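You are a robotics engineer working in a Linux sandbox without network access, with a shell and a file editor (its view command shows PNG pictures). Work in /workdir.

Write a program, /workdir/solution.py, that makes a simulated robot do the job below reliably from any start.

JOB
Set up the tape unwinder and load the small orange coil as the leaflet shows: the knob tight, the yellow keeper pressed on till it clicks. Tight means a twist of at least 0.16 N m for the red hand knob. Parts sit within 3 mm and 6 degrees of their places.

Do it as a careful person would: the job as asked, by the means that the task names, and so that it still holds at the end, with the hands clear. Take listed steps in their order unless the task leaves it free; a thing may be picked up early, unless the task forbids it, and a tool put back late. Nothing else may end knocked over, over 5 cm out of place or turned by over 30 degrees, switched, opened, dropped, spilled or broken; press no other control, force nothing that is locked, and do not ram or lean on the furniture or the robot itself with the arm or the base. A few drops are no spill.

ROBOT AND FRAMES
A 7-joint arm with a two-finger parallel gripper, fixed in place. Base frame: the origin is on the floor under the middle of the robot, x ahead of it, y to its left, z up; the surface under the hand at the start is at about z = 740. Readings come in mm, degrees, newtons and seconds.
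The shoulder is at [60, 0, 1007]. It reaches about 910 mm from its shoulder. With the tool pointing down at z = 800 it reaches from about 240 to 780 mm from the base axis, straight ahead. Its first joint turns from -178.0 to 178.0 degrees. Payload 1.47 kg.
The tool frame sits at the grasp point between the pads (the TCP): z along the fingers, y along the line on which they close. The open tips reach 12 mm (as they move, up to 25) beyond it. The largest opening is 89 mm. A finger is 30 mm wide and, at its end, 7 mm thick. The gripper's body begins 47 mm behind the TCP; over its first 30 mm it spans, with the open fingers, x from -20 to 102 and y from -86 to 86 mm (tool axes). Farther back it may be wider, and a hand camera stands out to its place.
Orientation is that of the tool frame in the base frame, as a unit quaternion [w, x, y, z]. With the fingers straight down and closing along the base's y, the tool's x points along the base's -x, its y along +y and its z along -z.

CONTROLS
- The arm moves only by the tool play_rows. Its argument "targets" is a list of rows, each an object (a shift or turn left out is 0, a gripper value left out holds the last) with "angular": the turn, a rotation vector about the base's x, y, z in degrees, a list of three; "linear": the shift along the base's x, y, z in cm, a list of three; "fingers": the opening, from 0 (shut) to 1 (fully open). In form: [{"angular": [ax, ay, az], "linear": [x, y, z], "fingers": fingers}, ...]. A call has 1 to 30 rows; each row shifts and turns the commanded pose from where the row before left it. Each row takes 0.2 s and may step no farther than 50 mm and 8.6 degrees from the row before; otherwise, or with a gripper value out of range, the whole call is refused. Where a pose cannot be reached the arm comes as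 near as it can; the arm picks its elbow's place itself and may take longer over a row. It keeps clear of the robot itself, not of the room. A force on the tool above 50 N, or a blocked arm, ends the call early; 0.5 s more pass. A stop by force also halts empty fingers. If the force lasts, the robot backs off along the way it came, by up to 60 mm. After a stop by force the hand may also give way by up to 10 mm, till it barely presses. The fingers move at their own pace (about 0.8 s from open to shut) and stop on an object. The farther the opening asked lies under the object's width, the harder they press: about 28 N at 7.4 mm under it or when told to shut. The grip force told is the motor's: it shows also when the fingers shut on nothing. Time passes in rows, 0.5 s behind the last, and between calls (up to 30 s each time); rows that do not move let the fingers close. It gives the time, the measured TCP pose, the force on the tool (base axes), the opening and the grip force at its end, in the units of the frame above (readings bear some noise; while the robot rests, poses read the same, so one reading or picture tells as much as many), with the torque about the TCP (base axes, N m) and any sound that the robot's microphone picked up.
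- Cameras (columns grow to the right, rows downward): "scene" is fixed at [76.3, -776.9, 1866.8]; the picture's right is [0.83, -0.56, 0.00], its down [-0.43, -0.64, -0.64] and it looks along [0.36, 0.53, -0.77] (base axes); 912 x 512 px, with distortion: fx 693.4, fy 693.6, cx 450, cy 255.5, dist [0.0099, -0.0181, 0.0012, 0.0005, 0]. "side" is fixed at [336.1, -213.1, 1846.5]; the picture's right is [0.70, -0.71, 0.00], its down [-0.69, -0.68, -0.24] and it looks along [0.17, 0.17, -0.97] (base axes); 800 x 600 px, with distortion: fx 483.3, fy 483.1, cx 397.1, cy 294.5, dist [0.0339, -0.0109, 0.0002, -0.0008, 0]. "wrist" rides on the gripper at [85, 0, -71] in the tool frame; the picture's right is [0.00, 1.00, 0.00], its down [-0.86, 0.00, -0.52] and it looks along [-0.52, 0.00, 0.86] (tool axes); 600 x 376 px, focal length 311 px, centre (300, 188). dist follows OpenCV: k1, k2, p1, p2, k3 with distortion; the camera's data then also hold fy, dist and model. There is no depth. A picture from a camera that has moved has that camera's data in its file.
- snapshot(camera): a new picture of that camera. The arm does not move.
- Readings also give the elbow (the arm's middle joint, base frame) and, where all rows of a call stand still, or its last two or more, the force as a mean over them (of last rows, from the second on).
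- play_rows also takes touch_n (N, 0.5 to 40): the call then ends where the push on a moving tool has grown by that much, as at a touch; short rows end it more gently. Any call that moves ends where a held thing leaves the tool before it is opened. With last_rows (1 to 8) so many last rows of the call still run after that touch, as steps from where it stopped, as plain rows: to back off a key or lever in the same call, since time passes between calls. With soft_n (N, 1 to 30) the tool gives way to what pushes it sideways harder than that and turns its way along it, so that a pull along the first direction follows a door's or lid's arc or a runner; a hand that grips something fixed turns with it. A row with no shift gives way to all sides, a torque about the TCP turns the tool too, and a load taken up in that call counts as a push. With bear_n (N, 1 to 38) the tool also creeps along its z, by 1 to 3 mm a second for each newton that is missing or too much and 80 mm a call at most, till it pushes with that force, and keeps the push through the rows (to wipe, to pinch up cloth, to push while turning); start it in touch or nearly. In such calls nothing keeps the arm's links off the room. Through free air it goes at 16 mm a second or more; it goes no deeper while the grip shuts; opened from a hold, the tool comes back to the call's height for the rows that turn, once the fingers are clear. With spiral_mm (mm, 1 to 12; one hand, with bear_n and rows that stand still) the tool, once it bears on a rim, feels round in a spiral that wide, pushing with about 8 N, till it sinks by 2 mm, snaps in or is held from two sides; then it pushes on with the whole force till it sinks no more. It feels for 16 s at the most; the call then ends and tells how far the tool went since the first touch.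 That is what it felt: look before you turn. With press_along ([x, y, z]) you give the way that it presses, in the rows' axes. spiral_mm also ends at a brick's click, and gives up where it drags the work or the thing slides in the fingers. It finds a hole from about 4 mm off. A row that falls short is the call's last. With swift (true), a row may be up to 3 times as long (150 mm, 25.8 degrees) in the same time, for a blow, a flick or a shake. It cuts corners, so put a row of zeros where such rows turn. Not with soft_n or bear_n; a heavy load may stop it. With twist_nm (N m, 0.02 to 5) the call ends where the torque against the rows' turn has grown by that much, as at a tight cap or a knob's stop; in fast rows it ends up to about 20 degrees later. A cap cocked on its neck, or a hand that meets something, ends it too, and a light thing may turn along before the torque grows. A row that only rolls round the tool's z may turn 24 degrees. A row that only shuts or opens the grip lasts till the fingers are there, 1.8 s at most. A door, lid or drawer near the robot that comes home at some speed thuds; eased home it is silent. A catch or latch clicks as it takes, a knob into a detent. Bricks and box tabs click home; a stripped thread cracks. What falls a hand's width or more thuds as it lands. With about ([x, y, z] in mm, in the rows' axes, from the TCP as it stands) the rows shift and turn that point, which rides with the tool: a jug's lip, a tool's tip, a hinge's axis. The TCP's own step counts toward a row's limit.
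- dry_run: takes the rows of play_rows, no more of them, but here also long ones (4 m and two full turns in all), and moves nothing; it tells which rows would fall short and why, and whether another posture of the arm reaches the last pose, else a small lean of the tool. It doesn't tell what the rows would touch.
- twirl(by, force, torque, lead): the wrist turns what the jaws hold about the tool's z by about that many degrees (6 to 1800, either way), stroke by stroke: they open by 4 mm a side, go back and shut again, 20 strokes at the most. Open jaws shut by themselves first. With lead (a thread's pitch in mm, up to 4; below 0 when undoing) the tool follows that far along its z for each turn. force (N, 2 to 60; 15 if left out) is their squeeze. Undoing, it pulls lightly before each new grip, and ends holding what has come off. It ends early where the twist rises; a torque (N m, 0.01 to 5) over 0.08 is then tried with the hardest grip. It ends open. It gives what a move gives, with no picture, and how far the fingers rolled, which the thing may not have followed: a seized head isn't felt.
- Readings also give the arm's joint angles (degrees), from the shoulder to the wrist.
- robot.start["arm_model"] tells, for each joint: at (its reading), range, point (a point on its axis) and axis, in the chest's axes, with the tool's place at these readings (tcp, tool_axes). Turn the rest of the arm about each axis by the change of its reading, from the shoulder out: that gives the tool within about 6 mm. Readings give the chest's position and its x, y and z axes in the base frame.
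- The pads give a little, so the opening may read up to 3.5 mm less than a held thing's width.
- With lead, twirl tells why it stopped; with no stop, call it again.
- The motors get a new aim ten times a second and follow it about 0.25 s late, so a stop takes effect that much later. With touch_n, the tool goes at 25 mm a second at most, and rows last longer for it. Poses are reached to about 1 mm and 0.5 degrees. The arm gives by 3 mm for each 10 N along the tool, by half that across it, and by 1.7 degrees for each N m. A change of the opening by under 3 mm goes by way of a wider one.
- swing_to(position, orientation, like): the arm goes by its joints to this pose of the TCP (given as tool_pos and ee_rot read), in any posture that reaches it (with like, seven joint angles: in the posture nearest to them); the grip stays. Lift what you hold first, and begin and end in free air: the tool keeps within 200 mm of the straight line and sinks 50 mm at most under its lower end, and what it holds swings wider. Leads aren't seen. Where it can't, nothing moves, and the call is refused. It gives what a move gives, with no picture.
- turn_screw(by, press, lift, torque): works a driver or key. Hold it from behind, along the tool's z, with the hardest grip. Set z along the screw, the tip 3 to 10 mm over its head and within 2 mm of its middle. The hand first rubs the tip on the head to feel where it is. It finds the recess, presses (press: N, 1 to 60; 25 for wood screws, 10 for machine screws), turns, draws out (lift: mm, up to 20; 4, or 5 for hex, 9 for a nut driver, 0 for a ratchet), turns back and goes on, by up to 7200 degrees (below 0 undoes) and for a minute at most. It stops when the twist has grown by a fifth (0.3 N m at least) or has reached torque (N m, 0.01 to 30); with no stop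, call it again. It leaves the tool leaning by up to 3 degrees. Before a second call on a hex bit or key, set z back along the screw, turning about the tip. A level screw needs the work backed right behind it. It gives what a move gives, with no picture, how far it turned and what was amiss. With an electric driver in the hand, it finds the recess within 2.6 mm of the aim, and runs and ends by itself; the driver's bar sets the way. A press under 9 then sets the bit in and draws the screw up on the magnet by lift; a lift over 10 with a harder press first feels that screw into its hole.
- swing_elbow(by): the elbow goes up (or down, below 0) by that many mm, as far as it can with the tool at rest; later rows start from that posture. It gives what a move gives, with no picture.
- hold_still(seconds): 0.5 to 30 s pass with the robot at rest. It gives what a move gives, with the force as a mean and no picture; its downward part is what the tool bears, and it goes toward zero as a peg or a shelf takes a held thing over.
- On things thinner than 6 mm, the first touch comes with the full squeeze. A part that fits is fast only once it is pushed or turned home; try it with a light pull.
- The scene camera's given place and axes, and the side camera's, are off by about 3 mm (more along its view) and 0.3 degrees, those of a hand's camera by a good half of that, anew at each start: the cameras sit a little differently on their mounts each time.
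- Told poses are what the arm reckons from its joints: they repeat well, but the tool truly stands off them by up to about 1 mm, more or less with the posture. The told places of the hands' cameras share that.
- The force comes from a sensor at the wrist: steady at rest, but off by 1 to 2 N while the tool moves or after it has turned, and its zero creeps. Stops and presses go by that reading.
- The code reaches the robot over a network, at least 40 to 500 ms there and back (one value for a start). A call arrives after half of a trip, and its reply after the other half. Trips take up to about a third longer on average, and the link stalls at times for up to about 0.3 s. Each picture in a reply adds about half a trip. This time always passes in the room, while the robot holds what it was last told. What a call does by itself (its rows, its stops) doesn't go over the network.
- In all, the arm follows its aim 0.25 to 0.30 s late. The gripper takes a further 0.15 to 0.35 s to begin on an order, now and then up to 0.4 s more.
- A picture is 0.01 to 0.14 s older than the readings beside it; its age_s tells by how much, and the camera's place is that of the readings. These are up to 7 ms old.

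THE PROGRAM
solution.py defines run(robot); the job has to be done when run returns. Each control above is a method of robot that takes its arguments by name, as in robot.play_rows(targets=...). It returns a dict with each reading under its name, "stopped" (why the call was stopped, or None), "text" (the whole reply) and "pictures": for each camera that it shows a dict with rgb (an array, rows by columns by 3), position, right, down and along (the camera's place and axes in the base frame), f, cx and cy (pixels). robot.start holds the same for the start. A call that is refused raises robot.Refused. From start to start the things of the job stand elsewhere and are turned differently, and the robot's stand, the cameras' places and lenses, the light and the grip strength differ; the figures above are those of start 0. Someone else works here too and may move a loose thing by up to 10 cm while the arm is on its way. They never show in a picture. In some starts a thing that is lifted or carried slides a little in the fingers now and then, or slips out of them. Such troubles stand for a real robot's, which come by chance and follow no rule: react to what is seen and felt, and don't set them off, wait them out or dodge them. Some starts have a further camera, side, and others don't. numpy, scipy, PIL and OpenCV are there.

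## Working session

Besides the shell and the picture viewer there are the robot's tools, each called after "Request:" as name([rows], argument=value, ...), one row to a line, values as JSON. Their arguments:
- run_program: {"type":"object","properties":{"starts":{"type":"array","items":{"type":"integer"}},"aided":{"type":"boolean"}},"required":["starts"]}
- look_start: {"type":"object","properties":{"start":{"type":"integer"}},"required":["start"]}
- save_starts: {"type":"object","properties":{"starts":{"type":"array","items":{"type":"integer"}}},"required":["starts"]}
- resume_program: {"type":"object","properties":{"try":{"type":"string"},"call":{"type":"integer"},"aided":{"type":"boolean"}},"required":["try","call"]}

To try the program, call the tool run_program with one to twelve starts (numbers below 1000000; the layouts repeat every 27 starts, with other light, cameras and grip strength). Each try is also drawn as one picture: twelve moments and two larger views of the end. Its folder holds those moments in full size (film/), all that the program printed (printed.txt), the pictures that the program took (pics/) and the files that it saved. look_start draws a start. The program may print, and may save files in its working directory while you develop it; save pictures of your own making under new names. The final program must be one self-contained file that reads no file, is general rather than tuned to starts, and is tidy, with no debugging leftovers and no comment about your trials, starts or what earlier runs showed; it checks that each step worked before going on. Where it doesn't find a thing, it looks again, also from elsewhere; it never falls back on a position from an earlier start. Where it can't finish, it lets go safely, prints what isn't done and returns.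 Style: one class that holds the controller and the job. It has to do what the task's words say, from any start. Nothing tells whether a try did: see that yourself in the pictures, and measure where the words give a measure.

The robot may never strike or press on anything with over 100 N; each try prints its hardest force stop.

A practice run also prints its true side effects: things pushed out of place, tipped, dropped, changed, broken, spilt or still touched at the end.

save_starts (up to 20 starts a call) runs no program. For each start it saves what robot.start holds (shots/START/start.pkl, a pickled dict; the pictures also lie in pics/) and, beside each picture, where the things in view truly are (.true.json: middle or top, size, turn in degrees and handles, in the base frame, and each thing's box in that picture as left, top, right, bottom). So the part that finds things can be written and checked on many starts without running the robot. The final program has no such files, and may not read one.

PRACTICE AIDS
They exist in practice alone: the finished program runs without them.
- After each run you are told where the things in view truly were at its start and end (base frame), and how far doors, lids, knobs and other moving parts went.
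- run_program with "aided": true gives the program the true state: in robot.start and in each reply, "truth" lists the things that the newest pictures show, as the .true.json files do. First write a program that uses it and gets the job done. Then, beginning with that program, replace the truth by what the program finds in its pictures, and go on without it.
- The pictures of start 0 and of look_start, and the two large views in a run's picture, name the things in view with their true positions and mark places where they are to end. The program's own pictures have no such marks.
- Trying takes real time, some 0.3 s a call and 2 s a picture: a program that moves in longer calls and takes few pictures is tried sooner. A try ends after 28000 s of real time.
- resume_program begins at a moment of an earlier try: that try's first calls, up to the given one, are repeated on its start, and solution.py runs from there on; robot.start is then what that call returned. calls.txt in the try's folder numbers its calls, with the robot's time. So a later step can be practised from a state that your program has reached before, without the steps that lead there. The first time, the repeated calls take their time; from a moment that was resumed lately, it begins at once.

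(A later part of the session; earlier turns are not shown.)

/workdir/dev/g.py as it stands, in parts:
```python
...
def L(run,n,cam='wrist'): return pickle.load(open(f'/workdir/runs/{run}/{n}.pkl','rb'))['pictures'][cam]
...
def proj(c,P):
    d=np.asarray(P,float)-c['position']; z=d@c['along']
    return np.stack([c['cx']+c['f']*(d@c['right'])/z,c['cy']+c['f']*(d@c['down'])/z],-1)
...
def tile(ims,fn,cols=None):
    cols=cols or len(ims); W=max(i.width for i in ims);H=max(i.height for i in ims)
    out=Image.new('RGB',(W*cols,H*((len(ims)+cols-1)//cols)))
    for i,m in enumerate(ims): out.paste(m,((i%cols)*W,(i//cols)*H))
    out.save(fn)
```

View /workdir/dev/z.png

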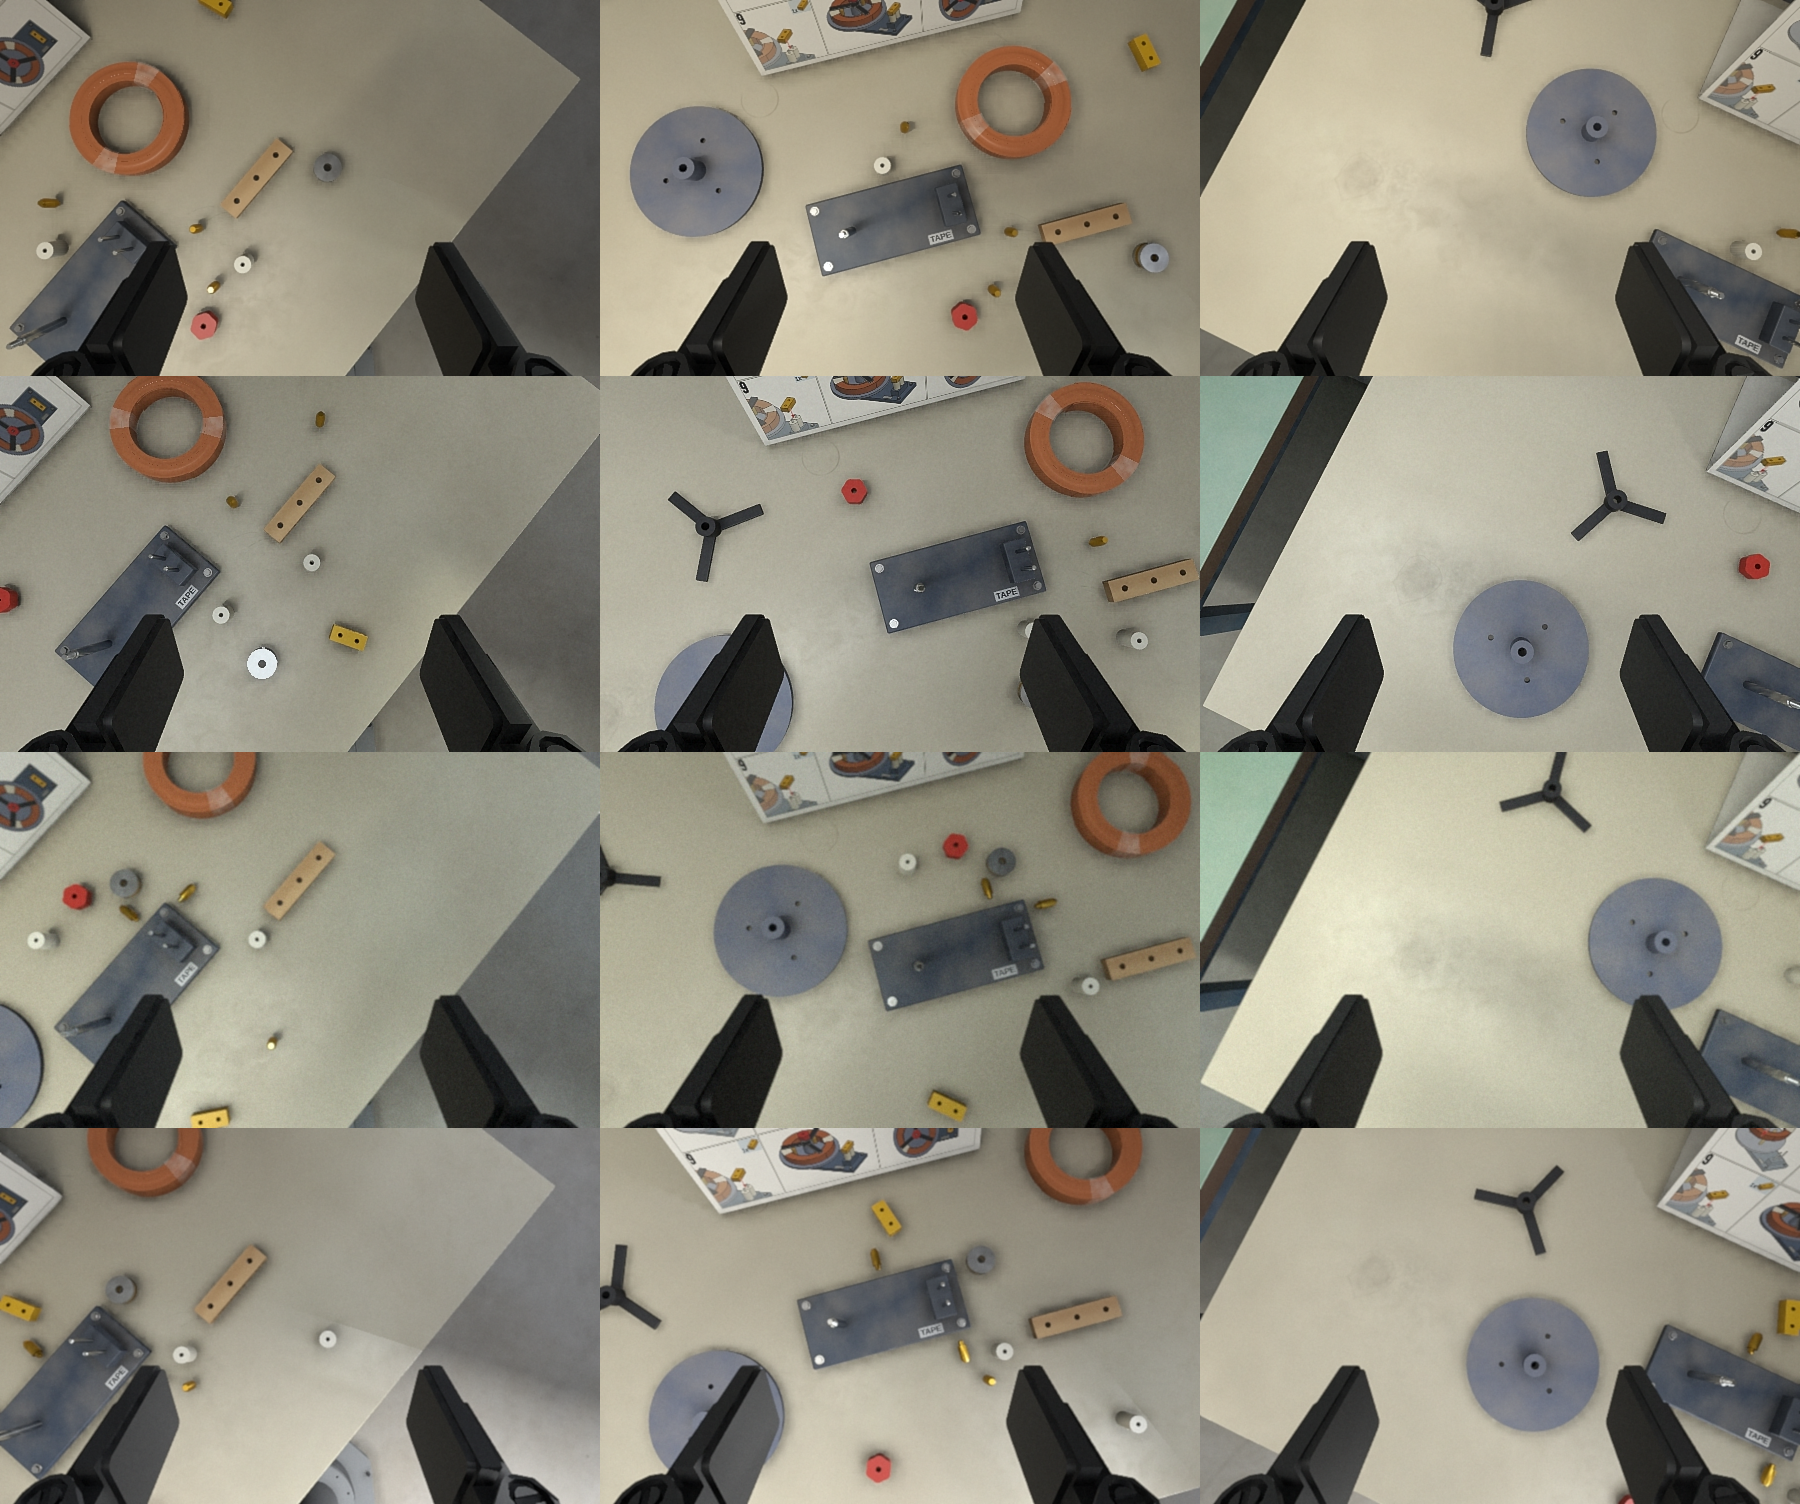

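```bash
cd /workdir/dev; cat > colstat.py <<'E'
from g import *
import collections
S=collections.defaultdict(list)
for s in (2,4,6,8,9,11,16,18,21,22,23,24):
    ref=None
    for n in ('s0','s1','s2','n0','n1'):
        d=pickle.load(open(f'/workdir/runs/012_start{s}/{n}.pkl','rb')); c=d['pictures']['wrist']
        im=np.log(cv2.GaussianBlur(c['rgb'].astype(np.float32),(0,0),1)+4)
        F=np.dstack([im[...,0]-im[...,1],im[...,1]-im[...,2],im.mean(2)])
        med=np.median(F[:240].reshape(-1,3),0)
        if ref is None: ref=med; print(s,med)
        F=F-[ref[0],ref[1],med[2]]
        S['tablemed'].append(med-[ref[0],ref[1],med[2]])
        for t in d['truth']:
            nm=t['name'].split()[-1]; x,y,z=t['centre']; top=t['foot_top_z'][1]
            r,zz=dict(pin=(2,z),plate=(70,748),knob=(11,top),coil=(70,top),bearing=(14,top),roller=(8,top),keeper=(5,top),retainer=(0,0),leaflet=(0,0))[nm]
            if not r: continue
            a=np.linspace(0,6.28,16); uv=proj(c,np.c_[x+r*np.cos(a),y+r*np.sin(a),a*0+zz])
            if uv.min()<2 or uv[:,0].max()>597 or uv[:,1].max()>235: continue
            S[nm].append(np.median(F[uv[:,1].astype(int),uv[:,0].astype(int)],0))
        if n=='s1':
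            for nm,col in (('rnd',None),):
                u=np.random.randint(0,600,300);v=np.random.randint(0,240,300); S['rnd']+=list(F[v,u])
for k,v in S.items():
    v=np.array(v); print(k,len(v),*[np.percentile(v[:,i],[0,10,50,90,100]) for i in range(3)])
ims=[]
for s,n in ((16,'s1'),(11,'s0'),(22,'s1')):
    c=L(f'012_start{s}',n); im=np.log(cv2.GaussianBlur(c['rgb'].astype(np.float32),(0,0),1)+4)
    F=np.dstack([im[...,0]-im[...,1],im[...,1]-im[...,2],im.mean(2)]); F-=np.median(F[:240].reshape(-1,3),0)
    ims.append(Image.fromarray(np.clip(128+F[...,1]*600,0,255).astype(np.uint8)).convert('RGB'))
tile(ims,'z.png')
E
python3 colstat.py
```

```text
2 [0.1  0.15 4.83]
4 [0.03 0.09 4.88]
6 [0.05 0.15 4.81]
8 [0.06 0.11 4.75]
9 [0.03 0.03 4.95]
11 [0.01 0.11 4.93]
16 [0.   0.12 5.02]
18 [0.13 0.14 5.09]
21 [0.1  0.11 4.88]
22 [0.02 0.09 4.97]
23 [0.07 0.1  4.96]
24 [-0.04  0.04  5.  ]
tablemed 60 [-0.04 -0.01  0.    0.01  0.01] [-0.13 -0.01  0.    0.02  0.05] [0. 0. 0. 0. 0.]
bearing 20 [-0.05 -0.04 -0.03 -0.03 -0.02] [-0.15 -0.11 -0.09 -0.06 -0.04] [-0.49 -0.48 -0.26  0.15  0.3 ]
pin 55 [0.14 0.2  0.24 0.27 0.36] [0.61 0.74 0.99 1.17 1.25] [-1.34 -1.01 -0.83 -0.4   0.05]
roller 39 [-0.03 -0.03 -0.02 -0.01 -0.  ] [-0.06 -0.05 -0.04 -0.02 -0.01] [-0.01  0.14  0.29  0.41  0.47]
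keeper 15 [0.17 0.17 0.19 0.2  0.21] [0.77 0.86 1.05 1.15 1.27] [-0.45 -0.42 -0.23 -0.16 -0.12]
plate 11 [-0.07 -0.07 -0.05 -0.04 -0.04] [-0.21 -0.21 -0.19 -0.17 -0.16] [-0.41 -0.38 -0.15 -0.06  0.  ]
rnd 3600 [-0.15 -0.04  0.    0.04  0.96] [-0.27 -0.13  0.01  0.05  1.29] [-1.67 -0.43  0.    0.26  0.47]
knob 17 [0.64 0.8  0.97 1.03 1.06] [-0.07 -0.02  0.02  0.04  0.05] [-0.79 -0.77 -0.58 -0.36 -0.15]
coil 14 [0.45 0.45 0.46 0.47 0.47] [0.27 0.28 0.31 0.33 0.33] [-0.46 -0.44 -0.35 -0.28 -0.28]
```

View /workdir/dev/z.png

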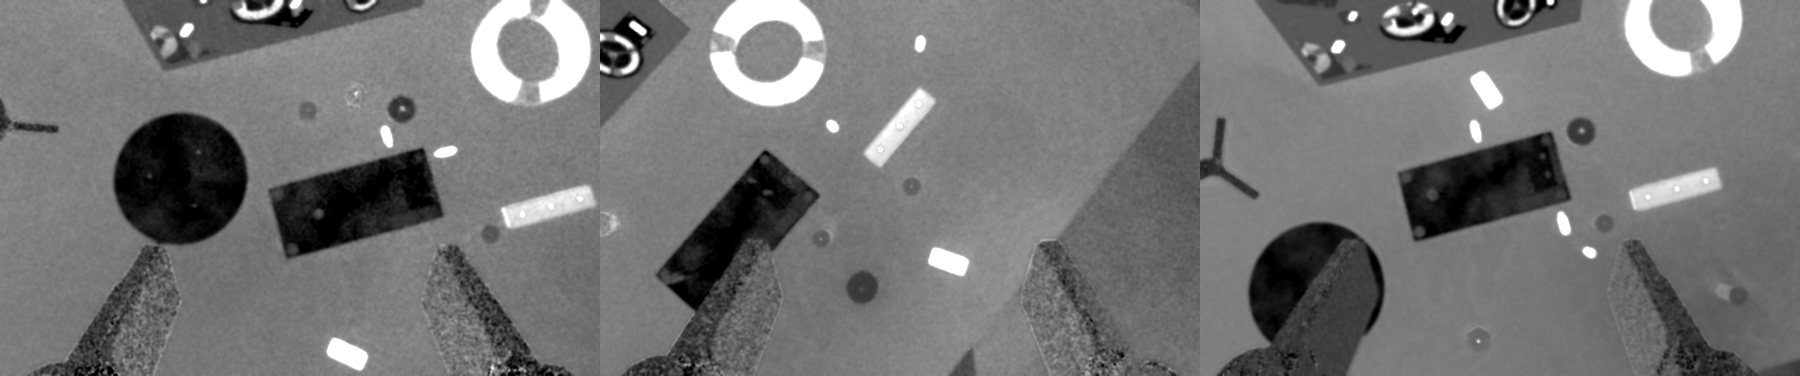

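```bash
cd /workdir; ls; ls dev runs; cat dev/lib1.py; cat dev/g.py
```

```text
dev
pics
runs
shots
solution.py
start0
dev:
colstat.py
g.py
leaf.png
leaf9.png
lib0.py
lib1.py
p1.py
p2.py
p3.py
p4.py
p5.py
p6.py
p7.py
sheet.py
sheet_scene_0.png
sheet_scene_18.png
sheet_scene_9.png
sheet_side_0.png
sheet_side_18.png
sheet_side_9.png
show.sh
survey.py
z.png
z1.png

runs:
002_start1
004_start0
005_start0
006_start0
007_start0
008_start0
009_start0
010_start0
011_start0
012_start11
012_start16
012_start18
012_start2
012_start21
012_start22
012_start23
012_start24
012_start4
012_start6
012_start8
012_start9
import numpy as np, pickle
from scipy.spatial.transform import Rotation as Rot
np.set_printoptions(precision=2,suppress=True,linewidth=170)
def q2R(q): return Rot.from_quat([q[1],q[2],q[3],q[0]]).as_matrix()
def R2q(R):
    q=Rot.from_matrix(R).as_quat(); return [float(q[3]),float(q[0]),float(q[1]),float(q[2])]
def rot(ax,deg): return Rot.from_rotvec(np.radians(deg)*np.asarray(ax,float)/np.linalg.norm(ax)).as_matrix()
def ori(yaw=0,tilt=0): return rot([0,0,1],yaw)@rot([0,1,0],-tilt)@np.diag([1.,-1,-1])
class B:
    def __init__(s,robot):
        s.r=robot; s.last=robot.start; s.sync()
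    def sync(s): s.cp=s.p; s.cR=s.R
    @property
    def p(s): return np.array(s.last['tool_pos'])
    @property
    def R(s): return q2R(s.last['ee_rot'])
    def rep(s,t):
        l=s.last
        extra=[x for x in l['text'].split('\n') if x.split(':')[0] not in ('clock','tool_pos','ee_rot','wrist_force','torque','width','grip_force','joint angles','elbow','chest position','chest axes',"joints allow a turn about the tool's z of")]
        print(t,'cmd',s.cp,'err',s.p-s.cp,np.degrees(Rot.from_matrix(s.R@s.cR.T).as_rotvec()),'F',l['wrist_force'],'T',l['torque'],'w',l['width'],l['grip_force'],'t',l['clock'],extra)
    def go(s,p,R=None,f=None,step=40,astep=8,hold=0,t='go',**k):
        R=s.cR if R is None else R
        d=np.array(p,float)-s.cp; a=np.degrees(Rot.from_matrix(R@s.cR.T).as_rotvec())
        n=max(1,int(np.ceil(max(np.linalg.norm(d)/step,np.linalg.norm(a)/astep))))
        row={'linear':(d/n/10).tolist(),'angular':(a/n).tolist()}
        if f is not None: row['fingers']=f
        rows=[row]*n+[{}]*hold
        s.cp=np.array(p,float); s.cR=R
        for i in range(0,len(rows),30):
            s.last=s.r.play_rows(targets=rows[i:i+30],**k)
            if s.last['stopped']: break
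        s.rep(t)
        if s.last['stopped']: s.sync()
        return s.last
    def by(s,d,**k): return s.go(s.cp+d,**k)
    def grip(s,f): return s.by([0,0,0],f=f,t='grip')
    def home(s,p=(500,0,1000),R=ori(0,0)):
        s.last=s.r.swing_to(position=list(p),orientation=R2q(R),like=[0,0,0,100,0,80,0]); s.cp=np.array(p,float); s.cR=R; s.rep('home'); print(s.last['joint angles'])
    def snap(s,name,cam='wrist'):
        r=s.r.snapshot(camera=cam); r=dict(r); r['state']={k:v for k,v in s.last.items() if k!='pictures'}
        pickle.dump(r,open(f'{name}.pkl','wb'))
        return r
def T(r,name):
    return [(t['centre'],t['yaw'],t['tilt'],t['foot_top_z']) for t in r.get('truth',[]) if name in t['name']]
import pickle,numpy as np,cv2
from PIL import Image,ImageDraw
np.set_printoptions(precision=2,suppress=True,linewidth=160)
def L(run,n,cam='wrist'): return pickle.load(open(f'/workdir/runs/{run}/{n}.pkl','rb'))['pictures'][cam]
def ray(c,u,v):
    x=(u-c['cx'])/c['f'];y=(v-c['cy'])/c['f']
    r=c['right']*x+c['down']*y+c['along'];return c['position'],r/np.linalg.norm(r)
def tri(rs):
    A=sum(np.eye(3)-np.outer(r,r) for o,r in rs);b=sum((np.eye(3)-np.outer(r,r))@o for o,r in rs);return np.linalg.solve(A,b)
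def onz(c,u,v,z):
    o,r=ray(c,u,v);return o+r*(z-o[2])/r[2]
def proj(c,P):
    d=np.asarray(P,float)-c['position']; z=d@c['along']
    return np.stack([c['cx']+c['f']*(d@c['right'])/z,c['cy']+c['f']*(d@c['down'])/z],-1)
def planeview(c,o,ex,ey,w,h,k):
    """resample picture on plane through o, w x h mm, k px/mm"""
    a,b=np.meshgrid((np.arange(w*k)-w*k/2)/k,(h*k/2-np.arange(h*k))/k)
    P=np.array(o)+a[...,None]*np.array(ex)+b[...,None]*np.array(ey)
    uv=proj(c,P).astype(np.float32)
    im=Image.fromarray(cv2.remap(c['rgb'],uv[...,0],uv[...,1],cv2.INTER_CUBIC)); d=ImageDraw.Draw(im)
    st=5 if k>=6 else 10
    for t in range(-(w//2)//st*st,w//2+1,st):
        x=w*k/2+t*k; d.line([x,0,x,8],fill='cyan'); d.text((x+2,8),str(t),fill='cyan')
    for t in range(-(h//2)//st*st,h//2+1,st):
        y=h*k/2-t*k; d.line([0,y,8,y],fill='cyan'); d.text((10,y-5),str(t),fill='cyan')
    return im
def tile(ims,fn,cols=None):
    cols=cols or len(ims); W=max(i.width for i in ims);H=max(i.height for i in ims)
    out=Image.new('RGB',(W*cols,H*((len(ims)+cols-1)//cols)))
    for i,m in enumerate(ims): out.paste(m,((i%cols)*W,(i//cols)*H))
    out.save(fn)
```

View /workdir/start0/pics/000_scene.png

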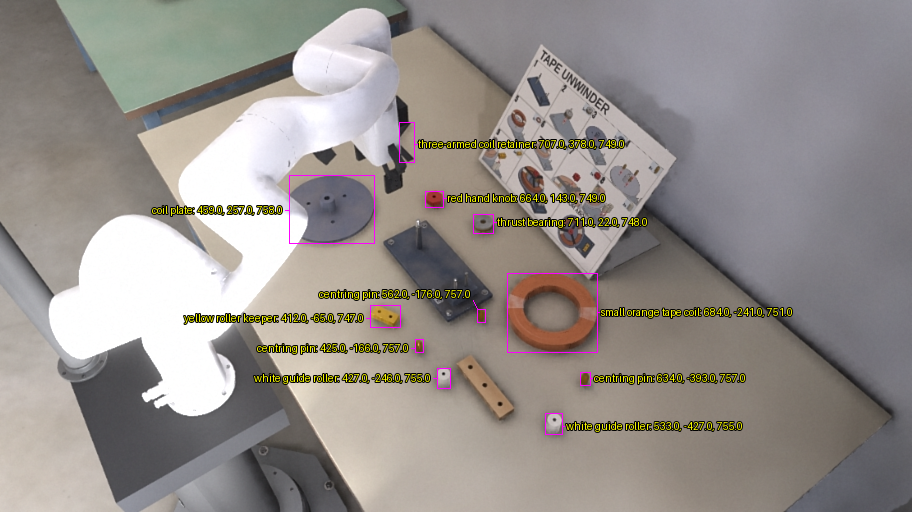

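```bash
cd /workdir; cat dev/survey.py; cat dev/sheet.py; cat dev/show.sh; python3 - <<'E'
import pickle
r=pickle.load(open('runs/012_start16/s1.pkl','rb'))
print(r.keys()); c=r['pictures']['wrist']; print({k:(v if k!='rgb' else v.shape) for k,v in c.items()})
for t in r['truth'][:4]: print(t)
print(r['state'].keys())
s=pickle.load(open('shots/16/start.pkl','rb')); print(s.keys()); print({k:(v if k!='rgb' else v.shape) for k,v in s['pictures']['scene'].items()}); print(s['arm_model'])
E
```

```text
import pickle, json, numpy as np, glob
from PIL import Image
for s in range(40):
    d=pickle.load(open(f'shots/{s}/start.pkl','rb'))
    th={}
    for f in glob.glob(f'shots/{s}/pics/*.true.json'):
        for t in json.load(open(f))['things']:
            th[(t['name'],tuple(t['centre']))]=t
    print(s,list(d['pictures']),d['tool_pos'],d['ee_rot'],d['joint angles'],d['chest position'])
    print('   ',' '.join(f"{k[0].split()[-1]}({k[1][0]:.0f},{k[1][1]:.0f},{t['foot_top_z'][0]:.0f})" + (f"T{t['tilt']}" if t['tilt'] else '') for k,t in sorted(th.items())))
    if s in (0,1,2,3,4,5,6): print('   ',{k[0]:t['size'] for k,t in sorted(th.items())})
for cam in ('scene','side'):
  for g in range(0,27,9):
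    W,H=(608,341) if cam=='scene' else (600,450)
    im=Image.new('RGB',(W*3,H*3))
    for i in range(9):
        d=pickle.load(open(f'shots/{g+i}/start.pkl','rb'))
        if cam in d['pictures']:
            im.paste(Image.fromarray(d['pictures'][cam]['rgb']).resize((W,H),Image.LANCZOS),((i%3)*W,(i//3)*H))
    im.save(f'dev/sheet_{cam}_{g}.png')
import sys,pickle,numpy as np
from PIL import Image,ImageDraw
run=sys.argv[1]; names=sys.argv[2:]
out=Image.new('RGB',(1800,376*((len(names)+2)//3)))
for i,n in enumerate(names):
    im=Image.fromarray(pickle.load(open(f'{run}/{n}.pkl','rb'))['pictures']['wrist']['rgb'][::-1,::-1]); ImageDraw.Draw(im).text((5,5),n,fill='yellow')
    out.paste(im,((i%3)*600,(i//3)*376))
out.save('/workdir/dev/z.png')
sed -E 's/ T \[[^]]*\]//; s/the force on the tool changed.*got/touch/; s/ err (\[[^]]*\]) \[[^]]*\]/ err \1/' $1/printed.txt | cut -c1-${2:-230}
dict_keys(['stopped', 'text', 'taken', 'truth', 'pictures', 'state'])
{'position': array([ 570.6, -137.5, 1216.3]), 'right': array([-2.576e-01, -9.662e-01,  7.000e-04]), 'down': array([-0.9641,  0.2571, -0.0657]), 'along': array([ 0.0634, -0.0176, -0.9979]), 'f': 311.2, 'cx': 300.0, 'cy': 188.0, 'age_s': 0.028, 'rgb': (376, 600, 3)}
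{'name': 'thrust bearing', 'centre': [678.0, -326.0, 748.0], 'size': [42.0, 42.0, 16.0], 'yaw': -84.0, 'tilt': 0, 'foot_top_z': [740.0, 756.0]}
{'name': 'coil plate', 'centre': [664.0, 23.0, 758.0], 'size': [199.0, 200.0, 36.0], 'yaw': -18.0, 'tilt': 0, 'foot_top_z': [740.0, 776.0]}
{'name': 'centring pin', 'centre': [356.0, -292.0, 757.0], 'size': [14.0, 14.0, 34.0], 'yaw': -31.0, 'tilt': 0, 'foot_top_z': [740.0, 773.0]}
{'name': 'centring pin', 'centre': [645.0, -296.0, 747.0], 'size': [14.0, 14.0, 34.0], 'yaw': 92.0, 'tilt': 90, 'foot_top_z': [739.0, 755.0]}
dict_keys(['stopped', 'text', 'clock', 'tool_pos', 'ee_rot', 'wrist_force', 'torque', 'width', 'grip_force', 'joint angles', 'elbow', "joints allow a turn about the tool's z of", 'chest position', 'chest axes', 'truth'])
dict_keys(['stopped', 'text', 'clock', 'tool_pos', 'ee_rot', 'wrist_force', 'torque', 'width', 'grip_force', 'joint angles', 'elbow', 'chest position', 'chest axes', 'pictures', 'arm_model'])
{'position': array([ -226.7, -1160.9,  1653.6]), 'right': array([ 0.7359, -0.6771,  0.    ]), 'down': array([-0.3418, -0.3715, -0.8632]), 'along': array([ 0.5845,  0.6353, -0.5048]), 'f': 693.4, 'cx': 450.0, 'cy': 255.5, 'fy': 693.6, 'dist': array([ 0.0099, -0.0181,  0.0012,  0.0005,  0.    ]), 'model': 'radial', 'age_s': 0.034, 'rgb': (512, 912, 3)}
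{'at': [-43.41, -15.44, 23.3, 122.67, 6.41, 71.67, 157.03], 'range': [[-175.0, 175.0], [-116.0, 118.0], [-175.0, 175.0], [-3.0, 181.0], [-175.0, 175.0], [-95.0, 178.0], [-175.0, 175.0]], 'point': [[60.0, 0.0, 0.0], [60.0, 0.0, 0.0], [3.3, 53.6, 282.4], [51.4, 36.8, 295.3], [376.6, -91.1, 260.7], [376.6, -91.1, 260.7], [446.6, -120.6, 163.7]], 'axis': [[0.0, 0.0, 1.0], [0.6872, 0.7264, 0.0], [-0.1934, 0.183, 0.9639], [0.3542, 0.9292, -0.1053], [0.8746, -0.369, -0.3144], [0.389, 0.9212, 0.0008], [0.0003, 0.0007, -1.0]], 'slides': [False, False, False, False, False, False, False], 'tcp': [446.7, -120.5, 13.9], 'tool_axes': [[-1.0, -0.0014, -0.0003], [-0.0014, 1.0, 0.0007], [0.0003, 0.0007, -1.0]]}
```

```bash
cd /workdir; python3 dev/sheet.py runs/012_start16 s0 s1 s2 n0 n1; cp dev/z.png dev/z1.png; python3 dev/sheet.py runs/005_start0 base_a spindle_t posts_t pin_a roller_a keeper_a bearing_a knob_a plate_t ret_a coil_a strip_a; python3 - <<'E'
from PIL import Image
a=Image.open('/workdir/dev/z.png'); print(a.size); a.resize((1500,int(a.height*1500/1800))).save('/workdir/dev/z.png')
E
```

```text
(1800, 1504)
```

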